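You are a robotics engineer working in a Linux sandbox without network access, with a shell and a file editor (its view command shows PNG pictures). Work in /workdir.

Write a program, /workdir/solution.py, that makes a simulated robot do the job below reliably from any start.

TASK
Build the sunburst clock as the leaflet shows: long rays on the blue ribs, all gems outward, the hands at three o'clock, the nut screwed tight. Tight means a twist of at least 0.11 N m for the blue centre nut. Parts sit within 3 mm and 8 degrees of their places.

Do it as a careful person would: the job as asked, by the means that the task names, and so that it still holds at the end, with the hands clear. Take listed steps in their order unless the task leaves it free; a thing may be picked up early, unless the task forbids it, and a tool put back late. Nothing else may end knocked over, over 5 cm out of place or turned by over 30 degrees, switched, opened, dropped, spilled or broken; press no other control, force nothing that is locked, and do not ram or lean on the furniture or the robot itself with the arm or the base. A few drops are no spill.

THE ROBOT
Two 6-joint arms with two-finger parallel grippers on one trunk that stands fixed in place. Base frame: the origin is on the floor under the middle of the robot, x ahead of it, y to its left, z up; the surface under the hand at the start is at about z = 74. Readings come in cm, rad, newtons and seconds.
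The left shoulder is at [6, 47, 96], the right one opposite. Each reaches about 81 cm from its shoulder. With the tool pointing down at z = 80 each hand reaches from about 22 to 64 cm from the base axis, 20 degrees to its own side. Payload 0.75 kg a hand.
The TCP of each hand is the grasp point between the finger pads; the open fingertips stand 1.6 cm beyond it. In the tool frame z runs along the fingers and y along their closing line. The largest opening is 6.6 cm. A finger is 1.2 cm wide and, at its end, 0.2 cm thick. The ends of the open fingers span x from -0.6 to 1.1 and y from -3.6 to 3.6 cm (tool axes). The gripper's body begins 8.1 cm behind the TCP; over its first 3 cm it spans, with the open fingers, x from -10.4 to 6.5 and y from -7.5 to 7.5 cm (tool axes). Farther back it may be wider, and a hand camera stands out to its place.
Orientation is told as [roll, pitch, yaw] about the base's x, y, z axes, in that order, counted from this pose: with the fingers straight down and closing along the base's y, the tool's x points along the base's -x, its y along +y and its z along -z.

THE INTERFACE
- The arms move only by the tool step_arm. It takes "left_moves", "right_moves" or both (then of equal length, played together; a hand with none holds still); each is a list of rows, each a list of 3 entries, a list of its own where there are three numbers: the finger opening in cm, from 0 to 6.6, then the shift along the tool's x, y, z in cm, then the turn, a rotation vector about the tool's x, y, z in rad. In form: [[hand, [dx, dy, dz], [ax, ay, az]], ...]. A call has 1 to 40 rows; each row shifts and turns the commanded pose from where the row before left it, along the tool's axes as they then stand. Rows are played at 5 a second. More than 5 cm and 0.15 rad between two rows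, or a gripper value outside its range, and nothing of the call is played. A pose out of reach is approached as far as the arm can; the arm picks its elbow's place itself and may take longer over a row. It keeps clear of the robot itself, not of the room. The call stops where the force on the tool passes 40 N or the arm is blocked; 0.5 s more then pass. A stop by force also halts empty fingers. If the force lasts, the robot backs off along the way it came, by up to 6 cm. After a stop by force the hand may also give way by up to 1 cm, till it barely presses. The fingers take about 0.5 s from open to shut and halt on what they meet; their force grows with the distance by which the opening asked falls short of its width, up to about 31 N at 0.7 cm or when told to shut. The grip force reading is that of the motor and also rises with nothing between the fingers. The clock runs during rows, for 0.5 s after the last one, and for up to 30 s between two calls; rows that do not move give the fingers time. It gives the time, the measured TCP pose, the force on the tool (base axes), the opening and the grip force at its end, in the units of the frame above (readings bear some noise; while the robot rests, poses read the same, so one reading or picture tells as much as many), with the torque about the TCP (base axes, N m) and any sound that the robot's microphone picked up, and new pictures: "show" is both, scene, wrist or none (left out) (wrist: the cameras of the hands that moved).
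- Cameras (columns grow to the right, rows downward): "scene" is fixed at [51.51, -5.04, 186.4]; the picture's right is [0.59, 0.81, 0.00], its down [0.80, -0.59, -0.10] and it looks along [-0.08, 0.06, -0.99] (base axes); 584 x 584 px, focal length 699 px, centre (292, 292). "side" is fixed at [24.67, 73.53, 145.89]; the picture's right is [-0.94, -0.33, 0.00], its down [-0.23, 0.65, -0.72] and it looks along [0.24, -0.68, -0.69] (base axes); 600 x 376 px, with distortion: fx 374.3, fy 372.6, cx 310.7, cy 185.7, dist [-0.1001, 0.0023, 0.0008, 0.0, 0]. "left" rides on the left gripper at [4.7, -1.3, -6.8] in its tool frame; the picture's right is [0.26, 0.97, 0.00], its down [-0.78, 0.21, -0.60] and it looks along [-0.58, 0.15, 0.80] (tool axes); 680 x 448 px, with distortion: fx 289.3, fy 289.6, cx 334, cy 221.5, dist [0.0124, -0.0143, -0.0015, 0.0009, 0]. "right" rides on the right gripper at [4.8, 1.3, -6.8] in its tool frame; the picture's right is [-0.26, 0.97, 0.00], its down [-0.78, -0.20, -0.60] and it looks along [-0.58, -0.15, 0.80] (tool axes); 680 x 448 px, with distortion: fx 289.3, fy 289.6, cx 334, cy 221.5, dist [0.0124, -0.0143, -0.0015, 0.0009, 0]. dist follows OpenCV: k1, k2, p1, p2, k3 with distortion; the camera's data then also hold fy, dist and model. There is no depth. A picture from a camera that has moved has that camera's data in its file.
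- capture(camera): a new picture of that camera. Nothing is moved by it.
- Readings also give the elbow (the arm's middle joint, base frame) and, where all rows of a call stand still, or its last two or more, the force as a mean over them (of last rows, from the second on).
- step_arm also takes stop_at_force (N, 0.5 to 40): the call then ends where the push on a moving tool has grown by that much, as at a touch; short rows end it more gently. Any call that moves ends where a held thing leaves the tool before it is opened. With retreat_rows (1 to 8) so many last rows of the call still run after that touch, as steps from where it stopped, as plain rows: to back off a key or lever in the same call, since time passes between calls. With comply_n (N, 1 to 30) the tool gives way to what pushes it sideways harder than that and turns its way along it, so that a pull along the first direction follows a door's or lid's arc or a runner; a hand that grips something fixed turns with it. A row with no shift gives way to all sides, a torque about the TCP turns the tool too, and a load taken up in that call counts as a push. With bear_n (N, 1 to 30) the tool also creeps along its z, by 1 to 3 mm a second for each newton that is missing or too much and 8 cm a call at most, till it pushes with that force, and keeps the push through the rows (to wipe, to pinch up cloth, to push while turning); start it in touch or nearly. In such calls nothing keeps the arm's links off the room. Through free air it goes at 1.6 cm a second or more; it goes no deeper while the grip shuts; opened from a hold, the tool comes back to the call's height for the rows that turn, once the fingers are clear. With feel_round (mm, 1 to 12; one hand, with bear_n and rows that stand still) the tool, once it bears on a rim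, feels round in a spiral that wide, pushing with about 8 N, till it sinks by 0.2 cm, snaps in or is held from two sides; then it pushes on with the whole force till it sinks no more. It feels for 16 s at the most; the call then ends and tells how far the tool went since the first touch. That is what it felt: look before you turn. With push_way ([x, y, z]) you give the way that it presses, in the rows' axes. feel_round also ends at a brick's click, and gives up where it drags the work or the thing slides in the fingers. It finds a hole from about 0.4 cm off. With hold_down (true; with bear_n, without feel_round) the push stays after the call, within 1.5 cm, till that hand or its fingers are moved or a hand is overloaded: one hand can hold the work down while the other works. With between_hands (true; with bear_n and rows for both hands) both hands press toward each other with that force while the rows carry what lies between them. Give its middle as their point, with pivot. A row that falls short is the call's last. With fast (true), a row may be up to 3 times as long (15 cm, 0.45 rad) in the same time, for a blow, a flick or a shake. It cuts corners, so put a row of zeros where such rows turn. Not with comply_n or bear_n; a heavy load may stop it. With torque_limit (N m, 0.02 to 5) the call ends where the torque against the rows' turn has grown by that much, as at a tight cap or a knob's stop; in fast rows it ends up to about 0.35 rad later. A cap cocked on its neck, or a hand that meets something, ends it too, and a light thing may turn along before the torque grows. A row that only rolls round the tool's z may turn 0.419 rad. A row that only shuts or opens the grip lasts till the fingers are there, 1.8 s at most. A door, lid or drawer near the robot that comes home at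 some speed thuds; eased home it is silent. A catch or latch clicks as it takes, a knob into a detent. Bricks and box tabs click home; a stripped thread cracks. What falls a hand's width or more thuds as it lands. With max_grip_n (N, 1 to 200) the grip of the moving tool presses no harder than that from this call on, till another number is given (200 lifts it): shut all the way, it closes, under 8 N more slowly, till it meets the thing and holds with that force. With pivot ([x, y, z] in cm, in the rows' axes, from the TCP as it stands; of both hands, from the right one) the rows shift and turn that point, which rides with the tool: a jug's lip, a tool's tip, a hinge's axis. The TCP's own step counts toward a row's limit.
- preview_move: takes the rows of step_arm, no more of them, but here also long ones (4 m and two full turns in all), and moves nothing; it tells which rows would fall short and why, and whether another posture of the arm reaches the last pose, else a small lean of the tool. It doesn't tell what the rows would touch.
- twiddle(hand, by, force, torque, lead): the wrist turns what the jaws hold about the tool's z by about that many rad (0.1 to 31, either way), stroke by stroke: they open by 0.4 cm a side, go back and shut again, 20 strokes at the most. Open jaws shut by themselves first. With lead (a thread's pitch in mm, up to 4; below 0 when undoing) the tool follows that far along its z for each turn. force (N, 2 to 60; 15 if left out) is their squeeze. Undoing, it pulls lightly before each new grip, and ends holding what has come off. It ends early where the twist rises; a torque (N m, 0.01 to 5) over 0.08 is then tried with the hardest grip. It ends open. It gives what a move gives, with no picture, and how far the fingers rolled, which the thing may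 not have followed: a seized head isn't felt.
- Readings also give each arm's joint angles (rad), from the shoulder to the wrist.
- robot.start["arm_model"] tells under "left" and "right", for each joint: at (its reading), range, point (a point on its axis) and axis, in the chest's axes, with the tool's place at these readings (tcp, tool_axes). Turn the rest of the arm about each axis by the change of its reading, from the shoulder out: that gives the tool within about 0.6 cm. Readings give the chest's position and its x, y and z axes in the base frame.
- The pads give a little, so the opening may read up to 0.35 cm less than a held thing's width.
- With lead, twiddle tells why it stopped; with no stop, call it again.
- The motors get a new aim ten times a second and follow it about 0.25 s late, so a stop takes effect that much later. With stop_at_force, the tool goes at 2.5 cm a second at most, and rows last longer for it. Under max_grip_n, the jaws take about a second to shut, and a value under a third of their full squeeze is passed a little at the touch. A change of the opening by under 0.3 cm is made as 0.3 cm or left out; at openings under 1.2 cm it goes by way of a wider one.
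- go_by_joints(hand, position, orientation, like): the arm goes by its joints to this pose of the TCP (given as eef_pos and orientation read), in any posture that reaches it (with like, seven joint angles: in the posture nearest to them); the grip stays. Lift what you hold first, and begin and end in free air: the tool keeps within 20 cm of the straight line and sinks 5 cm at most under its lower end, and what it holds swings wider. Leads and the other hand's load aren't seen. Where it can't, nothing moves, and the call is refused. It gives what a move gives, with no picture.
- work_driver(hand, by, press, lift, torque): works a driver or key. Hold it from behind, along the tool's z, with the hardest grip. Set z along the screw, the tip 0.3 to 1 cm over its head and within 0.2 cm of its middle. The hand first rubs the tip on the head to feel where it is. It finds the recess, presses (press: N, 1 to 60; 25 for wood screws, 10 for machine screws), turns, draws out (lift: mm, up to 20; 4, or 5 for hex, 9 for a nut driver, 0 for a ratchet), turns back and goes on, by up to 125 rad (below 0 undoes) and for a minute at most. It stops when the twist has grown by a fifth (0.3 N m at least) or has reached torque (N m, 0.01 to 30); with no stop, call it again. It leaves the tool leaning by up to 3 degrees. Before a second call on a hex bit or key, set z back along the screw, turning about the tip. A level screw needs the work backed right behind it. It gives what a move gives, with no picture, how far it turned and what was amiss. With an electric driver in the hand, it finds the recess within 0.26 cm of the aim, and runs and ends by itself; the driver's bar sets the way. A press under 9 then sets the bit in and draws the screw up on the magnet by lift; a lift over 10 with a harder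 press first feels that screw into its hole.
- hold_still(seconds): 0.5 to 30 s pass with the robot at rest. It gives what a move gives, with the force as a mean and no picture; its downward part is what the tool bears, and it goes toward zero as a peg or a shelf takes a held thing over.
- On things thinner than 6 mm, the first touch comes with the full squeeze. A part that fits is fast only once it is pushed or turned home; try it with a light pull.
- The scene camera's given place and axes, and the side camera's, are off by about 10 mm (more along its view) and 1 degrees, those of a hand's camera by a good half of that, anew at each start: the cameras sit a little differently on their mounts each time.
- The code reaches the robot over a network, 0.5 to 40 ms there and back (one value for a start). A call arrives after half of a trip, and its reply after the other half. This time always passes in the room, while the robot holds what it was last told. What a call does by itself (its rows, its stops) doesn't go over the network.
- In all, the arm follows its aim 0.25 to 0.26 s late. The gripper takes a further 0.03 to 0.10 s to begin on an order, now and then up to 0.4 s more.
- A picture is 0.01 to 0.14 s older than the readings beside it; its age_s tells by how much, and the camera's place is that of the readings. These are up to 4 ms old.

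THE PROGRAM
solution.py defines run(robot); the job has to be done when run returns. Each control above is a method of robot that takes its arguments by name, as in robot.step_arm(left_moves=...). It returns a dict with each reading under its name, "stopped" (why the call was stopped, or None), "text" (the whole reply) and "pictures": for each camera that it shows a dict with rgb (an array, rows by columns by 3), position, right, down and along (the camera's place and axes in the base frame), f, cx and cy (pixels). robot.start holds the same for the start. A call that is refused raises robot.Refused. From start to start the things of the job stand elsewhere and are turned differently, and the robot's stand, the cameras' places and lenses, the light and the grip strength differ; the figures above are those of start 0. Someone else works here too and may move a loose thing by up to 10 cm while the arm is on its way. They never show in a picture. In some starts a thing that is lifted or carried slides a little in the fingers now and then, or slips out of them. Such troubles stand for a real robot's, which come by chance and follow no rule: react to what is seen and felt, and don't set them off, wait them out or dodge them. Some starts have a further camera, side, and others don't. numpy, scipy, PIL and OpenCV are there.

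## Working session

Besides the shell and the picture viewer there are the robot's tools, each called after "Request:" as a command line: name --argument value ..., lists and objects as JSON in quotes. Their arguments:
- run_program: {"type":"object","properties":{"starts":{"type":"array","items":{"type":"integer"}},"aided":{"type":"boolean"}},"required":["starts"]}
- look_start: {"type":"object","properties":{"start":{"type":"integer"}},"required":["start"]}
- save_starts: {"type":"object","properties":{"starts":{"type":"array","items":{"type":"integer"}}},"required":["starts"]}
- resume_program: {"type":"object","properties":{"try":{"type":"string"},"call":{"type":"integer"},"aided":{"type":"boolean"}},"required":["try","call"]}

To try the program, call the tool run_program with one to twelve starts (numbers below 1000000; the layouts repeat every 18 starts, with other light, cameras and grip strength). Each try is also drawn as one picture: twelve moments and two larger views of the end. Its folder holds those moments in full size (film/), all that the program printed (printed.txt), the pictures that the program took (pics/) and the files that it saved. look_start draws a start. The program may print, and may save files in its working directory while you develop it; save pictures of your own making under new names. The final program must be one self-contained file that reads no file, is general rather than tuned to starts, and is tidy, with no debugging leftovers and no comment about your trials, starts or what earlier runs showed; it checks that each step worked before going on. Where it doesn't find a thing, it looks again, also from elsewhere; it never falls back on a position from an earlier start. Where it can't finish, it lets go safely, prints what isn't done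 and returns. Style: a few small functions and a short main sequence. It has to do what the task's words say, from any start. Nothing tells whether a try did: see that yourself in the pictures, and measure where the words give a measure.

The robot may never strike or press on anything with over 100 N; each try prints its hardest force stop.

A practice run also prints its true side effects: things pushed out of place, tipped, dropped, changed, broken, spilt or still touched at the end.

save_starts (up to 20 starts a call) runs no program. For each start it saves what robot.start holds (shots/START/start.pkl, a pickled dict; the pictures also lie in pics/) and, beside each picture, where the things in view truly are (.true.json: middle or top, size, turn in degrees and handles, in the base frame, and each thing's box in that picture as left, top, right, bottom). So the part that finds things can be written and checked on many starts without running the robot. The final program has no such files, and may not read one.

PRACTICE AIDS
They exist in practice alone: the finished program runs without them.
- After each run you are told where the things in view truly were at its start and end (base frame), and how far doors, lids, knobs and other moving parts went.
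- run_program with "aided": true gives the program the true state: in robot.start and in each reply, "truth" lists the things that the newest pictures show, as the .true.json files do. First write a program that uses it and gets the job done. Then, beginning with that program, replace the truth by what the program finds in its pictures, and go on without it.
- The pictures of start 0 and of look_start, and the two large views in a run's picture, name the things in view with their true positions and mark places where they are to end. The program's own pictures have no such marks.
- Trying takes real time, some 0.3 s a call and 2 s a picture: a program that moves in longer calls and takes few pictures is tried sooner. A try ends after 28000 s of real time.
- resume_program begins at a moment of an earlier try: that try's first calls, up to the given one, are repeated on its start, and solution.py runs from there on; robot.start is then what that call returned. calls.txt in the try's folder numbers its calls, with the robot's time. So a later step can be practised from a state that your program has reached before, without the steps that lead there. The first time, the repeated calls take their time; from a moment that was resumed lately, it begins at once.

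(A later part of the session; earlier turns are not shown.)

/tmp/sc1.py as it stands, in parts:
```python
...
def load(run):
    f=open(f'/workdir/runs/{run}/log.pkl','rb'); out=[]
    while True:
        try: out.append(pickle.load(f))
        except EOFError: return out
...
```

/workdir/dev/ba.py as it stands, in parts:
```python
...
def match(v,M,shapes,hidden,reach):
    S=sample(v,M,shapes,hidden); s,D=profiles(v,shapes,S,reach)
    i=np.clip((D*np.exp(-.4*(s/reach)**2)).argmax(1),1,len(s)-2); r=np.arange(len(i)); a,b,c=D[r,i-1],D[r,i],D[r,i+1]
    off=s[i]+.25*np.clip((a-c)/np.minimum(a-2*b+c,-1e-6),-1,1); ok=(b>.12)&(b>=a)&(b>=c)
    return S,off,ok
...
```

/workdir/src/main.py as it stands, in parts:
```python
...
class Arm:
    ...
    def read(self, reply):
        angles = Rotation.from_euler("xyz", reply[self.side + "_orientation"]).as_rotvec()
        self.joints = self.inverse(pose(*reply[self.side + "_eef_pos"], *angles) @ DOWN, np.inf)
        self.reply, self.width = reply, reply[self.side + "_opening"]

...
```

```bash
cd /workdir; sed -i 's/\btrials\b/tosses/g; s/\btosses\b/samples/g' src/b_vision.py; ./mk.sh final; grep -n "samples" solution.py; md5sum solution.py; rm -rf src_038; cp -r src src_038; cp solution.py /workdir/src_038/solution_final.py
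```

```text
1288 main.py
296:        samples = np.vstack([best, best[random.integers(len(best), size=size)]
298:        scores = -2 * ((samples / sigma) ** 2).sum(1)
300:            steps = o.contrast(np.tensordot(samples - best[0], o.flow, 1), max(1, round(scale / 2)))
302:        best = samples[np.argsort(-scores)[:20 if scale > 1 else 5]]
a53f9add2e0f99d75fd94932a0b7f2d9  solution.py
```

Request:
run_program --starts '[200,201,202,203,204,205]'

```text
start 200: the program ran to its end; ended at 1377 s after 706 calls; force stops 0; side effects: none; picture: runs/038_start200/film.png
truly, at the start (base frame, cm): long ray middle [59.1, 33.9, 75.8], turned 139.0 degrees; short ray middle [40.0, -43.8, 75.8], turned -126.0 degrees; short ray middle [31.7, -41.4, 75.5], turned 37.0 degrees; long ray middle [58.8, 23.5, 75.8], turned -91.0 degrees; short ray middle [41.6, -37.1, 75.8], turned -127.0 degrees; short ray middle [42.3, -24.3, 75.8], turned -130.0 degrees; long ray middle [58.8, 18.5, 75.8], turned -90.0 degrees; short ray middle [39.7, 32.7, 75.8], turned -84.0 degrees; short ray middle [39.5, 23.5, 75.8], turned -91.0 degrees; long ray middle [54.9, 11.5, 75.8], turned -43.0 degrees; short ray middle [36.3, 17.9, 75.8], turned -179.0 degrees; short ray middle [35.8, 8.4, 75.8], turned -54.0 degrees; clock dial middle [56.7, -26.3, 75.7], turned -1.0 degrees; hour hand middle [60.8, -46.5, 75.4], turned -119.0 degrees; minute hand middle [49.2, -43.5, 75.4], turned -90.0 degrees; blue centre nut middle [47.4, 13.5, 76.1], turned 162.0 degrees
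truly, at the end (base frame, cm): long ray middle [39.5, -6.6, 77.9], turned 91.0 degrees; short ray middle [44.8, -13.3, 77.9], turned 151.0 degrees; short ray middle [55.3, -2.4, 77.9], turned -59.0 degrees; long ray middle [48.8, -15.6, 77.9], turned -179.0 degrees; short ray middle [52.7, -13.2, 77.9], turned -149.0 degrees; short ray middle [41.9, -10.5, 77.9], turned 122.0 degrees; long ray middle [57.7, -6.3, 77.9], turned -89.0 degrees; short ray middle [41.7, -2.7, 77.9], turned 61.0 degrees; short ray middle [52.3, 0.4, 77.9], turned -29.0 degrees; long ray middle [48.4, 2.6, 77.9], turned 1.0 degrees; short ray middle [44.5, 0.2, 77.9], turned 32.0 degrees; short ray middle [55.5, -10.2, 77.9], turned -119.0 degrees; clock dial middle [48.6, -6.5, 79.0], turned -88.0 degrees; hour hand middle [48.6, -7.7, 80.2], turned 179.0 degrees; minute hand middle [50.7, -6.5, 81.1], turned -91.0 degrees; blue centre nut middle [48.6, -6.4, 82.6], turned 3.0 degrees

start 201: the program ran to its end; ended at 1976 s after 1019 calls; force stops 0; side effects: none; picture: runs/038_start201/film.png
truly, at the start (base frame, cm): long ray middle [54.9, 43.2, 75.5], turned 134.0 degrees; short ray middle [34.9, -36.1, 75.8], turned -102.0 degrees; short ray middle [34.0, -31.0, 75.8], turned -98.0 degrees; long ray middle [58.7, 32.8, 75.8], turned 102.0 degrees; short ray middle [34.3, -24.3, 75.8], turned 20.0 degrees; short ray middle [43.4, -21.0, 75.8], turned -155.0 degrees; long ray middle [58.8, 23.5, 75.8], turned -90.0 degrees; short ray middle [42.2, 36.0, 75.8], turned 32.0 degrees; short ray middle [36.0, 27.5, 75.8], turned -95.0 degrees; long ray middle [60.0, 17.2, 75.8], turned -125.0 degrees; short ray middle [47.6, 21.9, 75.8], turned 85.0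 degrees; short ray middle [32.1, 16.1, 75.7], turned -41.0 degrees; clock dial middle [53.9, -20.5, 75.7], turned 1.0 degrees; hour hand middle [61.2, -36.3, 75.4], turned 168.0 degrees; minute hand middle [49.2, -38.5, 75.4], turned -90.0 degrees; blue centre nut middle [49.0, 30.5, 76.1], turned 67.0 degrees
truly, at the end (base frame, cm): long ray middle [48.4, 7.6, 77.9], turned 2.0 degrees; short ray middle [41.9, -5.5, 77.9], turned 121.0 degrees; short ray middle [44.8, -8.3, 77.9], turned 151.0 degrees; long ray middle [39.5, -1.6, 77.9], turned 91.0 degrees; short ray middle [55.3, 2.6, 77.9], turned -59.0 degrees; short ray middle [52.6, -8.1, 77.9], turned -149.0 degrees; long ray middle [57.7, -1.2, 77.9], turned -89.0 degrees; short ray middle [52.3, 5.4, 77.9], turned -29.0 degrees; short ray middle [55.4, -5.2, 77.9], turned -119.0 degrees; long ray middle [48.8, -10.5, 77.9], turned -179.0 degrees; short ray middle [44.5, 5.3, 77.9], turned 31.0 degrees; short ray middle [41.7, 2.3, 77.9], turned 61.0 degrees; clock dial middle [48.6, -1.5, 79.0], turned -89.0 degrees; hour hand middle [48.5, -2.7, 80.2], turned 178.0 degrees; minute hand middle [50.7, -1.5, 81.1], turned -92.0 degrees; blue centre nut middle [48.6, -1.5, 82.6], turned -14.0 degrees

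start 202: the program ran to its end; ended at 1672 s after 823 calls; force stops 0; side effects: none; picture: runs/038_start202/film.png
truly, at the start (base frame, cm): long ray middle [61.9, 29.1, 75.8], turned 90.0 degrees; short ray middle [43.3, -48.5, 75.8], turned -80.0 degrees; short ray middle [49.1, -42.9, 75.8], turned 103.0 degrees; long ray middle [63.8, 18.5, 75.8], turned -91.0 degrees; short ray middle [36.9, -37.7, 75.6], turned -69.0 degrees; short ray middle [39.5, -29.8, 75.8], turned 100.0 degrees; long ray middle [63.8, 13.5, 75.8], turned -90.0 degrees; short ray middle [37.1, 27.6, 75.7], turned 62.0 degrees; short ray middle [44.5, 18.5, 75.8], turned -91.0 degrees; long ray middle [58.4, 3.5, 75.8], turned -83.0 degrees; short ray middle [37.9, 10.9, 75.8], turned -16.0 degrees; short ray middle [39.6, 1.8, 75.8], turned 93.0 degrees; clock dial middle [61.0, -37.0, 75.7], turned -84.0 degrees; hour hand middle [63.3, -50.5, 75.4], turned 86.0 degrees; minute hand middle [54.2, -48.5, 75.4], turned -90.0 degrees; blue centre nut middle [53.9, 18.6, 76.1], turned 91.0 degrees
truly, at the end (base frame, cm): long ray middle [44.4, -11.7, 77.9], turned 91.0 degrees; short ray middle [46.6, -7.7, 77.9], turned 61.0 degrees; short ray middle [49.7, -18.4, 77.9], turned 151.0 degrees; long ray middle [53.3, -2.4, 77.9], turned 2.0 degrees; short ray middle [57.6, -18.2, 77.9], turned -149.0 degrees; short ray middle [46.8, -15.6, 77.9], turned 122.0 degrees; long ray middle [53.7, -20.6, 77.9], turned -179.0 degrees; short ray middle [60.3, -15.3, 77.9], turned -119.0 degrees; short ray middle [49.4, -4.8, 77.9], turned 31.0 degrees; long ray middle [62.6, -11.3, 77.9], turned -89.0 degrees; short ray middle [60.2, -7.4, 77.9], turned -58.0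 degrees; short ray middle [57.2, -4.6, 77.9], turned -29.0 degrees; clock dial middle [53.5, -11.5, 79.0], turned -88.0 degrees; hour hand middle [53.5, -12.8, 80.2], turned 179.0 degrees; minute hand middle [55.6, -11.6, 81.1], turned -91.0 degrees; blue centre nut middle [53.5, -11.5, 82.6], turned 64.0 degrees

start 203: the program ran to its end; ended at 1748 s after 910 calls; force stops 0; side effects: none; picture: runs/038_start203/film.png
truly, at the start (base frame, cm): long ray middle [56.9, 42.9, 75.6], turned -152.0 degrees; short ray middle [40.7, -39.3, 75.8], turned -121.0 degrees; short ray middle [40.4, -32.7, 75.8], turned 102.0 degrees; long ray middle [58.8, 28.5, 75.8], turned -91.0 degrees; short ray middle [39.6, -26.5, 75.8], turned -89.0 degrees; short ray middle [39.1, -19.1, 75.8], turned -178.0 degrees; long ray middle [58.8, 23.5, 75.8], turned -90.0 degrees; short ray middle [39.6, 37.8, 75.8], turned -48.0 degrees; short ray middle [39.5, 28.5, 75.8], turned -91.0 degrees; long ray middle [58.8, 18.6, 75.8], turned -89.0 degrees; short ray middle [32.7, 22.4, 75.8], turned 133.0 degrees; short ray middle [41.5, 12.3, 75.8], turned -104.0 degrees; clock dial middle [53.9, -24.9, 75.7], turned 152.0 degrees; hour hand middle [61.6, -42.9, 75.4], turned -72.0 degrees; minute hand middle [49.2, -38.5, 75.4], turned -90.0 degrees; blue centre nut middle [48.4, 23.2, 76.1], turned -134.0 degrees
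truly, at the end (base frame, cm): long ray middle [39.5, -1.6, 77.9], turned 92.0 degrees; short ray middle [52.7, -8.1, 77.9], turned -149.0 degrees; short ray middle [52.4, 5.5, 77.9], turned -29.0 degrees; long ray middle [48.4, 7.7, 77.9], turned 1.0 degrees; short ray middle [44.8, -8.2, 77.9], turned 151.0 degrees; short ray middle [41.9, -5.4, 77.9], turned 121.0 degrees; long ray middle [57.7, -1.2, 77.9], turned -89.0 degrees; short ray middle [44.6, 5.3, 77.9], turned 31.0 degrees; short ray middle [41.7, 2.4, 77.9], turned 62.0 degrees; long ray middle [48.8, -10.4, 77.9], turned -178.0 degrees; short ray middle [55.5, -5.1, 77.9], turned -119.0 degrees; short ray middle [55.3, 2.7, 77.9], turned -59.0 degrees; clock dial middle [48.6, -1.3, 79.0], turned -89.0 degrees; hour hand middle [48.6, -2.6, 80.2], turned 179.0 degrees; minute hand middle [50.8, -1.4, 81.1], turned -92.0 degrees; blue centre nut middle [48.6, -1.4, 82.6], turned 158.0 degrees

start 204: the program ran to its end; ended at 2311 s after 1110 calls; force stops 0; side effects: none; picture: runs/038_start204/film.png
truly, at the start (base frame, cm): long ray middle [50.9, 30.2, 75.8], turned -47.0 degrees; short ray middle [32.6, -47.4, 75.8], turned -168.0 degrees; short ray middle [29.8, -37.8, 75.8], turned 5.0 degrees; long ray middle [52.6, 20.8, 75.8], turned 74.0 degrees; short ray middle [36.8, -35.9, 75.8], turned 76.0 degrees; short ray middle [31.2, -28.4, 75.8], turned -97.0 degrees; long ray middle [53.8, 13.5, 75.8], turned -90.0 degrees; short ray middle [33.2, 29.6, 75.8], turned 78.0 degrees; short ray middle [29.4, 21.9, 75.8], turned 135.0 degrees; long ray middle [53.8, 8.6, 75.8], turned -89.0 degrees; short ray middle [29.2, 14.2, 75.8], turned -96.0 degrees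; short ray middle [30.2, 7.9, 75.8], turned -92.0 degrees; clock dial middle [51.0, -37.0, 75.7], turned -84.0 degrees; hour hand middle [45.8, -53.6, 75.4], turned 3.0 degrees; minute hand middle [44.2, -48.5, 75.4], turned -90.0 degrees; blue centre nut middle [45.9, 13.4, 76.1], turned 2.0 degrees
truly, at the end (base frame, cm): long ray middle [43.8, -2.3, 77.9], turned -1.0 degrees; short ray middle [50.4, -15.4, 77.9], turned -121.0 degrees; short ray middle [39.6, -18.1, 77.9], turned 149.0 degrees; long ray middle [34.6, -11.2, 77.9], turned 89.0 degrees; short ray middle [47.5, -18.2, 77.9], turned -151.0 degrees; short ray middle [36.8, -15.2, 77.9], turned 119.0 degrees; long ray middle [43.5, -20.4, 77.9], turned 179.0 degrees; short ray middle [47.7, -4.6, 77.9], turned -31.0 degrees; short ray middle [39.9, -4.5, 77.9], turned 28.0 degrees; long ray middle [52.7, -11.5, 77.9], turned -92.0 degrees; short ray middle [37.0, -7.3, 77.9], turned 59.0 degrees; short ray middle [50.5, -7.6, 77.9], turned -61.0 degrees; clock dial middle [43.6, -11.4, 79.0], turned -91.0 degrees; hour hand middle [43.6, -12.6, 80.2], turned 178.0 degrees; minute hand middle [45.8, -11.5, 81.1], turned -93.0 degrees; blue centre nut middle [43.7, -11.4, 82.6], turned -40.0 degrees

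start 205: the program ran to its end; ended at 2495 s after 1194 calls; force stops 1, the hardest at 40 N; side effects: none; picture: runs/038_start205/film.png
truly, at the start (base frame, cm): long ray middle [53.4, 38.8, 74.6], turned 79.0 degrees; short ray middle [34.9, -43.2, 75.8], turned -78.0 degrees; short ray middle [40.4, -36.4, 75.8], turned -3.0 degrees; long ray middle [53.8, 23.5, 75.8], turned -91.0 degrees; short ray middle [34.7, -29.5, 75.8], turned 173.0 degrees; short ray middle [25.8, -26.5, 74.6], turned 25.0 degrees; long ray middle [53.8, 18.5, 75.8], turned -90.0 degrees; short ray middle [26.2, 36.5, 74.6], turned -15.0 degrees; short ray middle [34.5, 23.5, 75.8], turned -91.0 degrees; long ray middle [50.4, 15.2, 75.8], turned 93.0 degrees; short ray middle [31.0, 16.7, 75.8], turned -69.0 degrees; short ray middle [33.3, 10.2, 75.8], turned 119.0 degrees; clock dial middle [53.2, -29.0, 75.7], turned 169.0 degrees; hour hand middle [46.5, -48.9, 75.4], turned 108.0 degrees; minute hand middle [44.2, -43.5, 75.4], turned -90.0 degrees; blue centre nut middle [42.4, 26.6, 76.1], turned 162.0 degrees
truly, at the end (base frame, cm): long ray middle [34.5, -6.6, 77.9], turned 91.0 degrees; short ray middle [50.5, -10.2, 77.9], turned -119.0 degrees; short ray middle [50.3, -2.3, 77.9], turned -59.0 degrees; long ray middle [43.8, -15.5, 77.9], turned -179.0 degrees; short ray middle [39.8, -13.3, 77.9], turned 151.0 degrees; short ray middle [36.9, -10.5, 77.9], turned 121.0 degrees; long ray middle [52.7, -6.2, 77.9], turned -89.0 degrees; short ray middle [47.4, 0.5, 77.9], turned -28.0 degrees; short ray middle [36.8, -2.6, 77.9], turned 61.0 degrees; long ray middle [43.4, 2.7, 77.9], turned 1.0 degrees; short ray middle [39.6, 0.3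, 77.9], turned 31.0 degrees; short ray middle [47.7, -13.1, 77.9], turned -149.0 degrees; clock dial middle [43.6, -6.4, 79.0], turned -89.0 degrees; hour hand middle [43.7, -7.7, 80.2], turned -177.0 degrees; minute hand middle [45.8, -6.4, 81.1], turned -90.0 degrees; blue centre nut middle [43.6, -6.4, 82.6], turned 145.0 degrees
```

```bash
cd /workdir; ls runs/038_start204; for s in 200 201 202 203 204 205; do python3 - $s <<'E'
import sys,re
s=sys.argv[1]
L=[l.split() for l in open(f'/workdir/runs/038_start{s}/calls.txt') if re.match(r'\d+ ',l)]
t=[float(l[1]) for l in L]; 
ease=[(int(L[i][0]),t[i]) for i in range(1,len(L)) if L[i][3]=='step_arm' and abs(t[i]-t[i-1]-4.75)<0.12]
groups=[]
for n,tt in ease:
    if groups and n-groups[-1][-1][0]==1: groups[-1].append((n,tt))
    else: groups.append([(n,tt)])
print(s,'end',t[-1],'ease rounds',[(round(g[0][1]),len(g)) for g in groups if len(g)>1],'gbj',sum(l[3]=='go_by_joints' for l in L), open(f'/workdir/runs/038_start{s}/printed.txt').read()[:200])
E
done; tail -5 runs/038_start204/calls.txt
```

```text
calls.txt
film
film.png
pics
printed.txt
solution.py
200 end 1377.1 ease rounds [(1312, 4)] gbj 14 
201 end 1976.2 ease rounds [(1908, 5)] gbj 14 
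202 end 1672.3 ease rounds [(1602, 5)] gbj 18 
203 end 1748.3 ease rounds [(1684, 4)] gbj 18 
204 end 2310.5 ease rounds [(2238, 5)] gbj 14 
205 end 2495.5 ease rounds [(2418, 6)] gbj 35 
1106 2296.9 s capture
1107 2301.9 s step_arm
1108 2303.0 s step_arm
1109 2309.8 s step_arm
1110 2310.5 s go_by_joints
```

View /workdir/runs/038_start204/film.png

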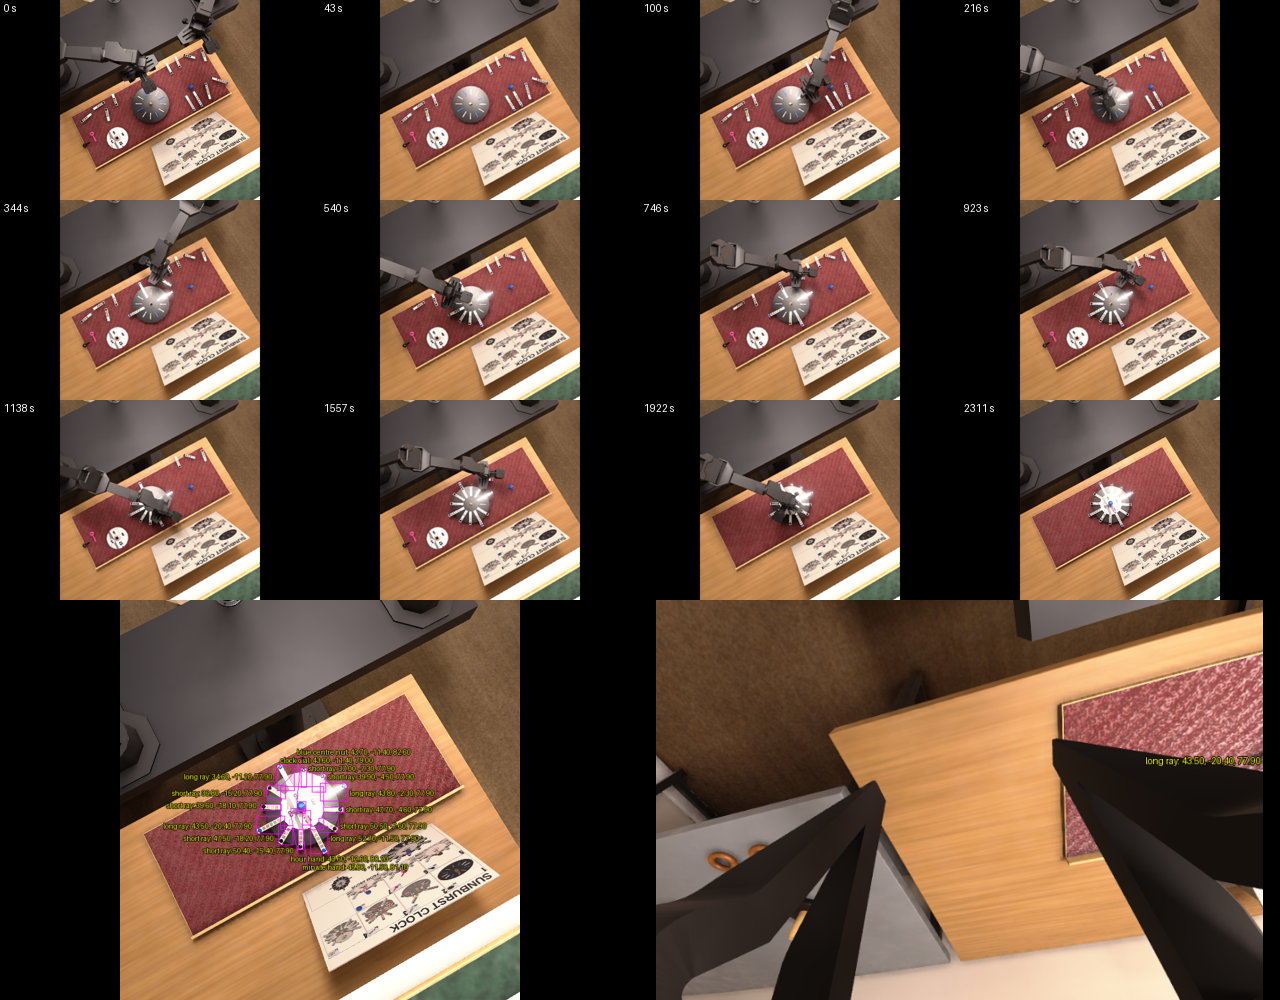

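View /workdir/runs/038_start205/film.png

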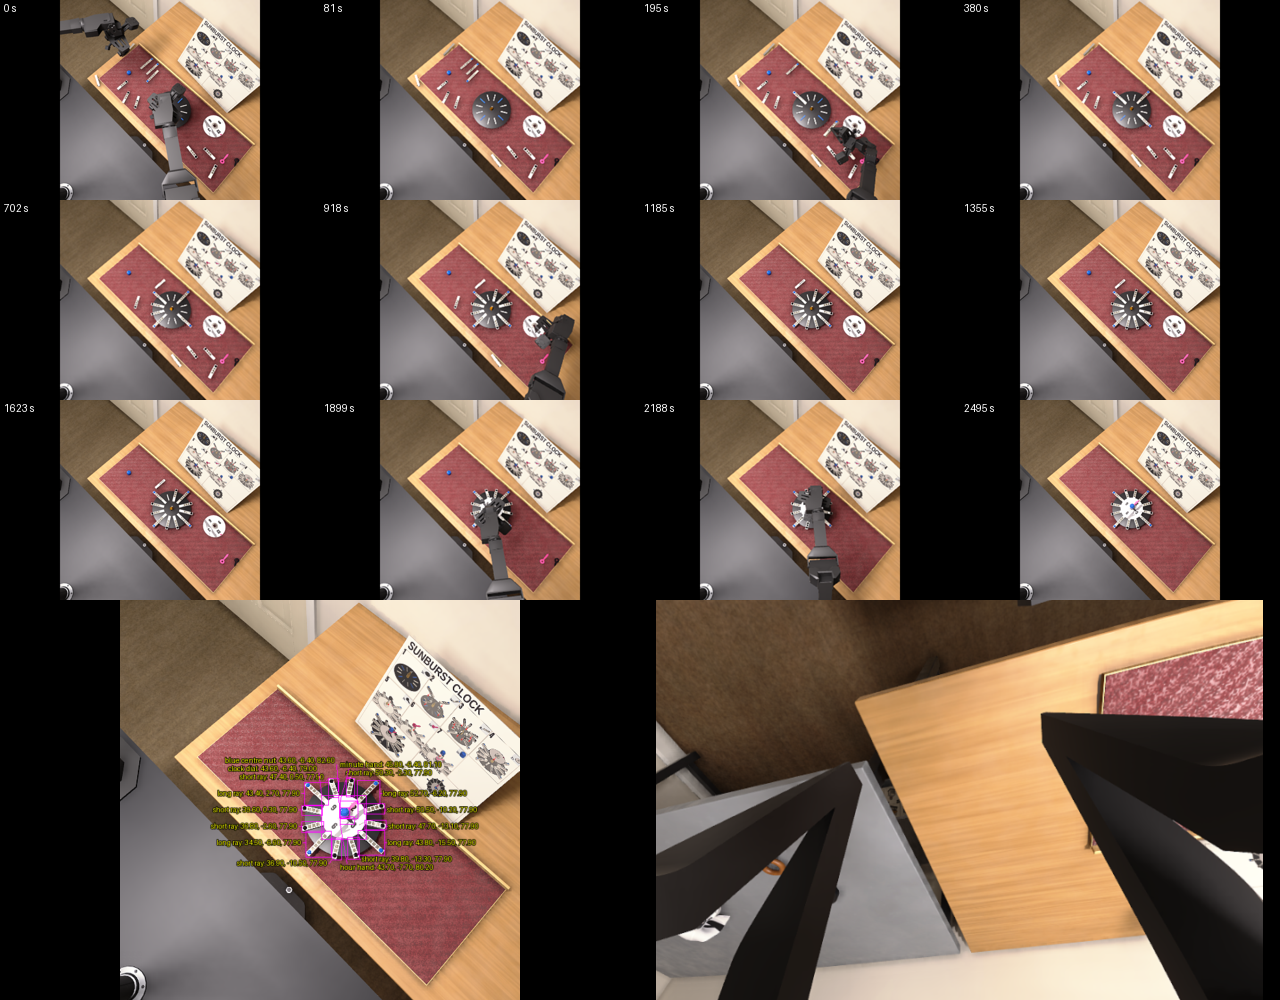

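```bash
cd /workdir; ls runs/038_start205/pics | head -8; ls runs/038_start205/pics | wc -l; cat > /tmp/seq.py <<'E'
import sys,re,glob,json,os,cv2,numpy as np
run,t0,t1=sys.argv[1],float(sys.argv[2]),float(sys.argv[3])
L=[l.split() for l in open(f'/workdir/runs/{run}/calls.txt') if re.match(r'\d+ ',l)]
caps=[(int(l[0]),float(l[1])) for l in L if l[3]=='capture']
P=[p for p in sorted(glob.glob(f'/workdir/runs/{run}/pics/*.png')) if not os.path.basename(p).startswith('000')]
print(len(caps),len(P))
for (n,t),p in zip(caps,P):
    if t0<=t<=t1:
        j=p[:-4]+'.json'; d=json.load(open(j)) if os.path.exists(j) else {}
        print(n,t,os.path.basename(p),np.round(d.get('position',[]),1))
E
python3 /tmp/seq.py 038_start205 1050 1720
```

```text
000_left.json
000_left.png
000_right.json
000_right.png
000_scene.json
000_scene.png
000_side.json
000_side.png
530
261 261
525 1057.3 467_right.png [42.9 -4.8 87.6]
527 1062.5 477_right.png [43.5 -4.3 87.7]
529 1067.5 487_right.png [44.1 -5.1 87.7]
539 1084.4 498_right.png [44.3 -4.8 90.1]
541 1089.3 500_right.png [ 34.8 -43.6  90.3]
543 1094.5 503_right.png [ 53.7 -36.5  93.3]
545 1100.0 505_right.png [ 39.9 -44.7  90.3]
547 1104.8 507_right.png [ 25.5 -40.4  94. ]
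549 1109.8 512_scene.png [ 18.  -23.6 184. ]
561 1143.4 514_right.png [19.1  6.2 90.3]
563 1145.9 516_right.png [20.5  8.  90.5]
568 1155.1 518_right.png [26.8  8.3 84. ]
578 1175.9 523_right.png [ 48.7 -19.4  87.3]
583 1185.1 530_right.png [ 48.6 -19.3  89.1]
585 1192.7 532_right.png [ 21.4 -32.4  91.4]
587 1197.4 534_right.png [ 39.4 -30.2  92.8]
592 1205.7 538_right.png [ 28.1 -22.4  85.1]
594 1215.1 561_right.png [ 34.3 -29.5  91.8]
596 1219.9 563_right.png [ 20.9 -26.4  93.7]
598 1225.0 565_right.png [ 33.3 -16.6  86.2]
603 1236.3 576_right.png [ 36.7 -26.7  92.1]
605 1240.0 578_right.png [ 24.1 -30.5  93.6]
607 1242.0 580_right.png [ 30.  -15.9  85.8]
609 1243.9 590_right.png [37.8 -5.2 99.1]
613 1255.8 592_right.png [ 33.6 -14.6  96. ]
615 1257.7 595_right.png [ 45.4 -14.3  98.7]
617 1259.5 597_right.png [ 37.  -26.6  92. ]
619 1274.0 599_right.png [ 24.7 -29.7  93.8]
621 1278.9 601_right.png [ 36.2 -22.2  86. ]
623 1284.1 613_right.png [ 39.7 -28.7  92.2]
625 1296.1 615_right.png [ 37.5 -24.6  85.7]
627 1305.0 621_right.png [ 33.1 -10.2  88.4]
632 1313.1 631_right.png [ 33.5 -10.3  89.9]
638 1326.4 636_scene.png [ 18.  -23.6 184. ]
640 1333.7 638_left.png [44.5 37.5 90.6]
643 1344.0 640_left.png [30.3 32.6 94.2]
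648 1355.0 645_scene.png [ 18.  -23.6 184. ]
650 1362.0 647_left.png [56.5 14.  92.4]
653 1372.3 649_left.png [48.7 22.8 93.9]
655 1378.6 651_left.png [53.4 10.5 86.5]
657 1384.3 656_scene.png [ 18.  -23.6 184. ]
659 1389.0 658_right.png [ 27.6 -44.4  98.4]
661 1394.3 660_right.png [ 27.8 -28.6  98. ]
663 1396.5 662_right.png [ 27.6 -12.8  98. ]
668 1405.6 666_left.png [28.5 -0.2 98.5]
670 1409.1 668_left.png [28.8 16.  98.8]
672 1411.1 670_left.png [28.8 32.1 99. ]
674 1413.0 672_left.png [47.   1.6 98.4]
678 1424.9 674_left.png [34.9  2.9 96.1]
680 1426.8 676_left.png [38.8 -6.8 99.4]
682 1428.6 678_left.png [59.6 52.7 89.2]
684 1442.7 681_left.png [54.8 29.  93.1]
686 1447.7 686_scene.png [ 18.  -23.6 184. ]
688 1452.9 692_scene.png [ 18.  -23.6 184. ]
692 1470.9 694_right.png [ 29.4 -10.9  90.8]
694 1480.4 697_right.png [ 37.2 -19.5  92.4]
699 1488.5 702_scene.png [ 18.  -23.6 184. ]
701 1495.9 704_left.png [30.2 14.5 90.9]
704 1506.2 707_left.png [37.5 23.7 92.6]
709 1517.0 709_left.png [22.6 31.8 90.8]
711 1522.8 711_left.png [12.8 23.5 92.9]
713 1528.1 713_left.png [21.2 26.6 92.2]
715 1532.7 715_left.png [37.2 37.4 93.5]
717 1538.5 717_left.png [39.8 36.7 93.6]
720 1548.5 722_scene.png [ 18.  -23.6 184. ]
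722 1556.2 724_right.png [ 27.8 -44.6  98.5]
727 1563.9 726_right.png [ 27.3 -28.8  98. ]
729 1570.4 728_right.png [ 27.9 -12.8  98. ]
732 1580.4 732_left.png [28.7 -0.2 98.8]
734 1586.0 734_left.png [28.9 15.9 99. ]
736 1591.5 736_left.png [29.  31.8 99.2]
738 1597.4 738_left.png [46.8  1.6 98. ]
741 1607.3 740_left.png [34.8  2.8 96.3]
743 1614.9 742_left.png [38.8 -7.  99.4]
748 1622.5 746_right.png [ 53.9 -44.7  91.9]
750 1626.1 749_right.png [ 46.9 -27.8  93.9]
752 1628.0 754_scene.png [ 18.  -23.6 184. ]
754 1630.0 756_right.png [29.5 -7.5 90.7]
758 1641.7 759_right.png [ 37.2 -16.   92.3]
760 1643.7 764_scene.png [ 18.  -23.6 184. ]
762 1645.4 766_left.png [23.  30.9 93.3]
764 1658.2 768_left.png [14.2 25.5 93.9]
766 1663.2 770_left.png [22.4 25.7 92.7]
768 1668.3 772_left.png [32.3 15.9 92.1]
770 1675.1 775_left.png [41.4 24.4 93.7]
772 1681.7 777_left.png [13.9 22.7 94.1]
774 1686.1 782_scene.png [ 18.  -23.6 184. ]
776 1691.0 784_left.png [30.5 15.4 90.8]
786 1710.0 787_left.png [37.5 24.4 92.7]
788 1714.6 789_left.png [22.1 30.8 90.7]
790 1719.4 791_left.png [12.9 22.5 92.8]
```

```bash
cd /workdir; cat > /tmp/mo.py <<'E'
import sys,cv2,glob,numpy as np
run=sys.argv[1]; out=[]
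for n in sys.argv[2:]:
    p=glob.glob(f'/workdir/runs/{run}/pics/{n}_*.png')[0]; im=cv2.imread(p); h=300; im=cv2.resize(im,(int(im.shape[1]*h/im.shape[0]),h),interpolation=cv2.INTER_AREA)
    c=np.zeros((h,456,3),np.uint8); c[:,:im.shape[1]]=im[:,:456]; cv2.putText(c,n,(4,18),0,0.6,(0,255,255),2); out.append(c)
while len(out)%4: out.append(0*out[0])
cv2.imwrite('/tmp/mo.png',np.vstack([np.hstack(out[i:i+4]) for i in range(0,len(out),4)]))
E
python3 /tmp/mo.py 038_start205 638 640 647 649 651 694 697 704 707 709 711 715 784 787 789 791; python3 /tmp/seq.py 038_start205 1719 1800
```

```text
261 261
790 1719.4 791_left.png [12.9 22.5 92.8]
802 1746.4 793_left.png [32.  14.8 92.5]
806 1762.3 796_left.png [40.8 23.6 93.5]
812 1775.1 798_left.png [13.8 22.2 93.9]
820 1790.0 803_scene.png [ 18.  -23.6 184. ]
822 1798.3 805_right.png [ 27.7 -44.7  98.3]
```

View /tmp/mo.png

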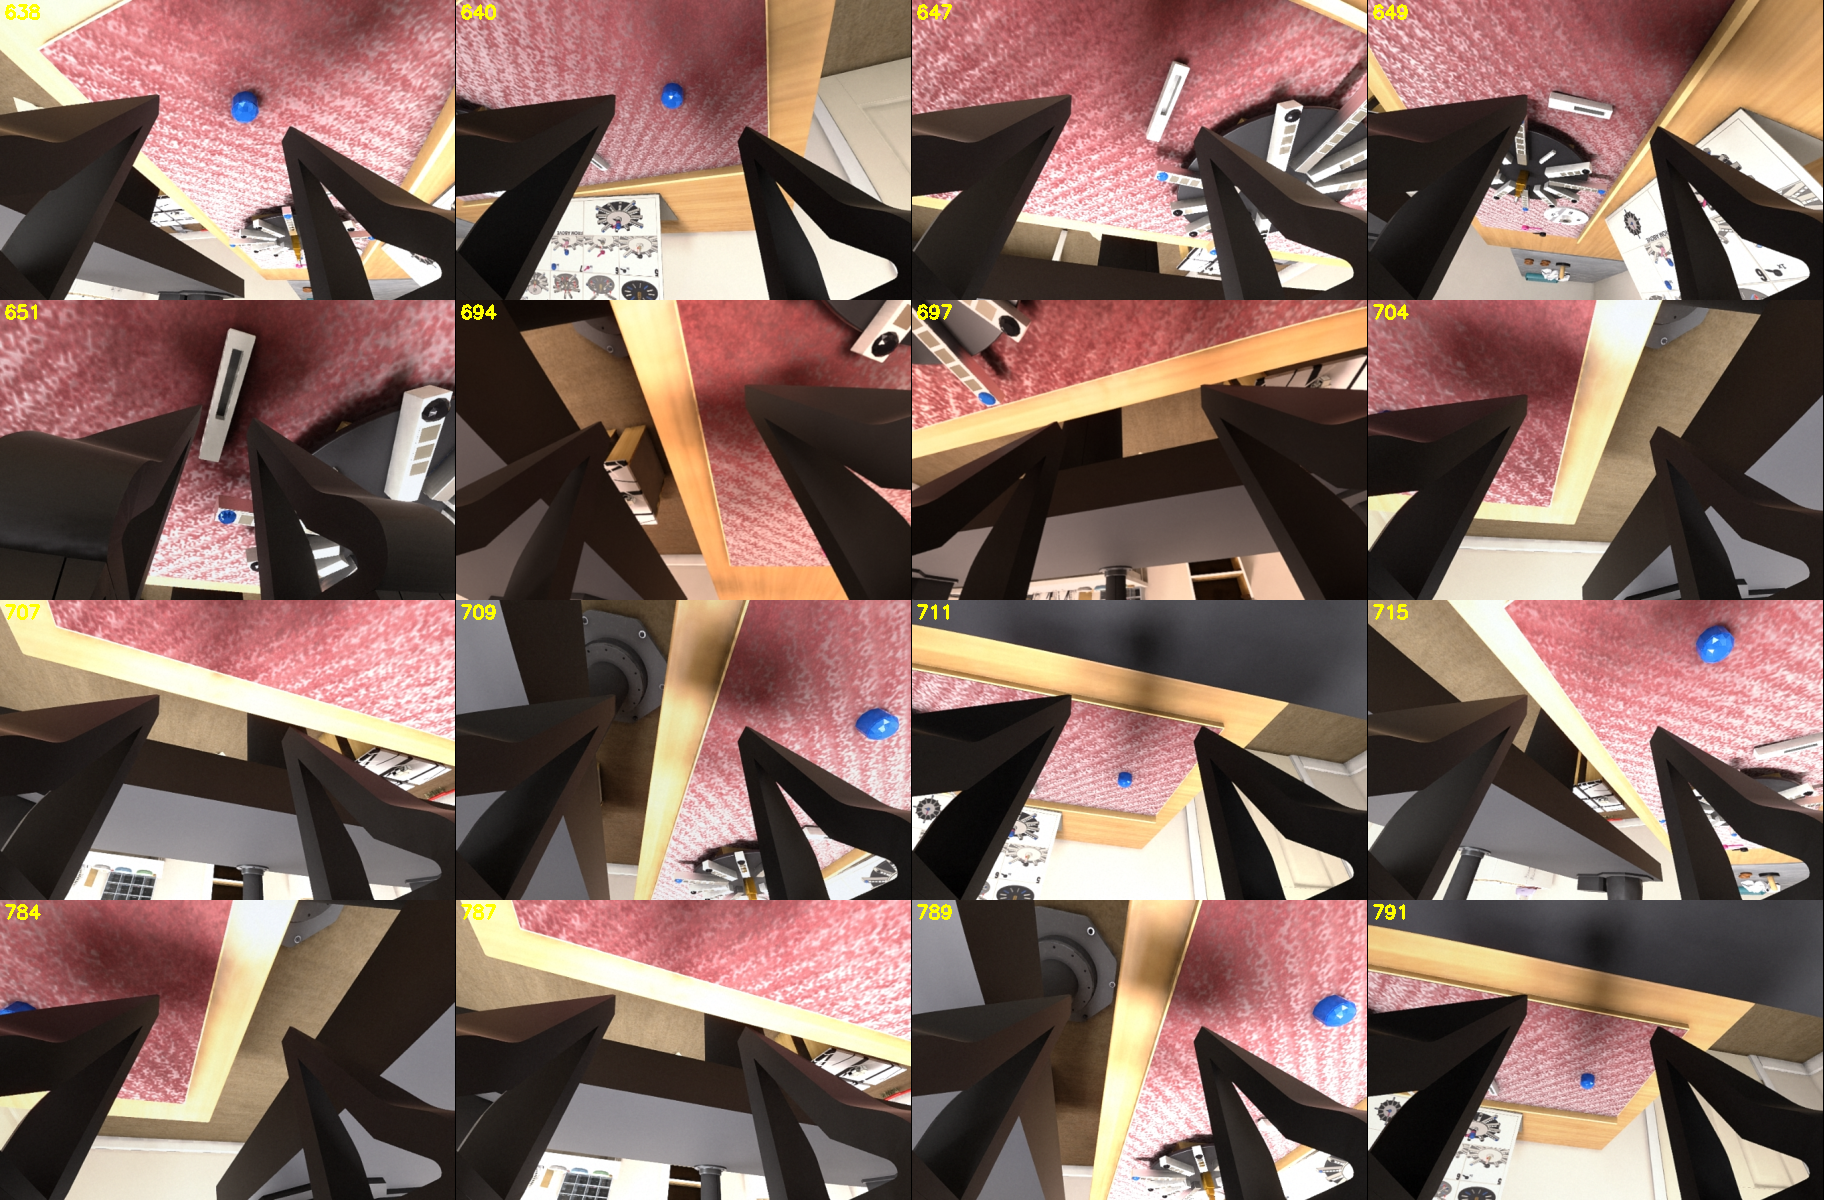

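View /workdir/runs/038_start205/pics/645_scene.png

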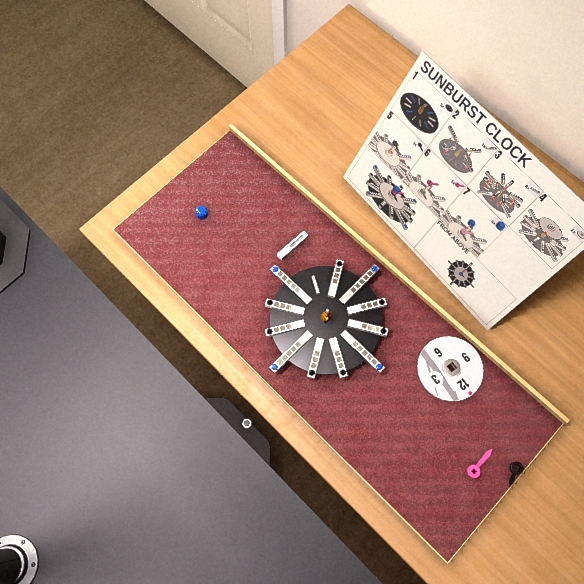

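```bash
cd /workdir; sed -i 's/^P=\[p for p in sorted(glob.glob(f.\/workdir\/runs\/{run}\/pics\/\*.png.))/P=[p for p in sorted(glob.glob(f"\/workdir\/runs\/{run}\/pics\/*.png"),key=lambda p:int(os.path.basename(p).split("_")[0]))/' /tmp/seq.py; python3 /tmp/seq.py 038_start205 380 720 | awk '{print $2,$3,$4,$5,$6,$7}' | paste - - | column -t | cut -c1-130; echo; python3 /tmp/seq.py 038_start204 540 1140 | awk '{print $2,$3,$4,$5,$6,$7}' | paste - - - | cut -c1-170
```

```text
184     	540.1 278_right.png [ 33.7 -19.7 96.1]	545.3 280_right.png [ 45.6 -19.4 98.5]
554.4 282_right.png [ 46.4 -13. 88.3]	560.6 287_right.png [ 45.4 -12. 88.	580.0 297_right.png [ 45.8 -12.7 88.3]
600.7 307_right.png [ 45.9 -13. 88.4]	619.2 316_right.png [ 45.8 -13.1 89.7]	621.2 318_right.png [ 49.2 -12.4 94.4]
624.9 320_right.png [38.9 -9.8 99.1] 	629.9 322_right.png [ 33.8 -19.5 96.1]	635.0 325_right.png [ 45.6 -19.3 98.5]
644.4 327_right.png [ 46.5 -12.9 88.3]	650.6 332_right.png [ 45.5 -11.9 88.1]	670.5 342_right.png [ 45.7 -12.8 88.1]
690.5 351_right.png [ 45.7 -12.6 88.2]	725.8 366_right.png [38.9 -9.9 99. ]	730.8 368_right.png [ 33.7 -19.7 96.2]
736.0 370_right.png [ 45.5 -19.3 98.4]	742.4 372_right.png [25.4 -4.8 92.3] 	744.9 374_right.png [28.6 -5.4 86.1] 
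754.4 380_right.png [ 46. -12.9 88.5]	772.8 389_right.png [ 45.8 -13.6 89.6]	780.2 391_right.png [ 37.9 -33.8 92.4]
783.0 393_right.png [ 34.6 -30.2 85.7]	792.7 399_right.png [ 34.2 -16.1 88.5]	804.8 406_right.png [ 33.9 -16.4 89.8]
808.1 408_right.png [ 26.9 -44.9 92.5]	810.8 410_right.png [ 29.6 -43.8 85.7]	822.3 415_right.png [ 44.1 -14. 88.4]
842.5 426_right.png [ 44. -14. 89.8]	847.8 428_right.png [21.4 8.4 91.3] 	850.6 430_right.png [24.4 8.8 85.2] 
858.1 435_right.png [ 44.5 -10.1 88.1]	878.5 445_right.png [45.1 -9.9 88.4] 	901.7 455_right.png [45.2 -9.8 88.3] 
930.0 470_right.png [27.3 2.4 90.8] 	933.1 472_right.png [31. 0.7 85.4] 	940.3 477_right.png [ 44.6 -10.2 88.1]
960.6 486_right.png [45.2 -9.5 88.6] 	980.8 496_right.png [45.2 -9.6 88.6] 	1015.0 512_right.png [25.9 0.4 91. ]
1017.9 514_right.png [29.7 -1.2 85.4] 	1025.1 520_right.png [ 44.4 -10.4 88.1]	1051.2 531_right.png [45.1 -9.9 88.4] 
1071.4 540_right.png [45.3 -9.6 88.6] 	1103.2 555_right.png [38.9 -9.7 99. ]	1108.2 557_right.png [ 34. -19.6 96.1]
1113.4 559_right.png [ 45.8 -19.3 98.4]	1122.0 561_right.png [27.3 0.4 91.4] 	1124.8 563_right.png [31. -1.4 85.2] 
1131.9 568_right.png [ 44.6 -10.3 88.		bash: column: command not found
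```

Request:
save_starts --starts '[204,205]'

```text
shots/204: start.pkl, pics/000_scene.true.json, pics/000_right.true.json, pics/000_left.true.json, pics/000_side.true.json
shots/205: start.pkl, pics/000_scene.true.json, pics/000_right.true.json, pics/000_left.true.json, pics/000_side.true.json
```

```bash
cd /workdir; python3 /tmp/seq.py 038_start205 380 720 | awk '{print $2,$3,$4,$5,$6,$7}' | paste - - - | cut -c1-170; python3 /tmp/mo.py 038_start204 282 287 297 307 316 327 332 342 351 380 389 435 445 455 477 568
```

```text
261     	385.7 210_left.png [49.1 34.6 92.4] 	391.0 212_left.png [50.1 52.6 93. ]
395.9 214_left.png [57.6 41.2 84.9] 	434.2 241_left.png [55.1 7.2 93.1] 	438.0 243_left.png [51.5 5.7 84.7] 
446.5 249_left.png [30.2 -8.4 87.7] 	458.2 256_left.png [30.4 -7.5 90.2] 	463.9 258_left.png [37.6 24.2 91.7] 
466.8 260_left.png [33.5 19.4 85.4] 	475.3 266_left.png [36.3 2.2 88. ]	490.0 274_left.png [36.4 2.8 89.7] 
493.1 276_left.png [29.2 19. 93.4] 	495.9 279_left.png [29.8 21.3 86.6] 	507.5 284_left.png [41.9 -3.5 89. ]
522.1 293_left.png [42.2 -3.6 90.4] 	526.6 295_left.png [28.2 49.8 86.6] 	532.5 297_left.png [12.6 40. 92.6] 
538.3 299_left.png [26.6 41.1 84.9] 	560.0 320_left.png [25.8 46. 90.9] 	566.2 322_left.png [11.6 40.4 92.8] 
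572.0 324_left.png [26.6 41.6 84.8] 	603.9 337_left.png [56.5 13.5 91.8] 	608.5 339_left.png [48.6 22.7 93.9] 
613.3 341_left.png [53.5 10.4 86.5] 	624.5 347_scene.png [ 18. -23.6 184.	628.1 349_right.png [ 27.4 -44.6 98.6]
630.0 351_right.png [ 27.4 -28.8 98.2]	632.0 353_right.png [ 27.6 -12.8 98.	643.8 357_left.png [28.1 -0.3 98.7] 
645.7 359_left.png [28.6 15.7 98.8] 	647.5 361_left.png [28.4 31.7 99. ]	659.8 364_left.png [46.8 1.6 98.3] 
664.7 366_left.png [34.7 2.7 96.1] 	669.9 368_left.png [38.7 -6.9 99.5] 	681.6 371_left.png [56.5 13.7 92.2] 
686.2 373_left.png [48.7 22.7 94. ]	691.0 375_left.png [53.6 10.6 86.8] 	702.2 381_scene.png [ 18. -23.6 184.
707.8 383_right.png [ 29. -35.3 92.1]	710.6 385_right.png [ 32.4 -32.1 85.9]	717.5 390_right.png [ 36.2 -15. 88.4]
```

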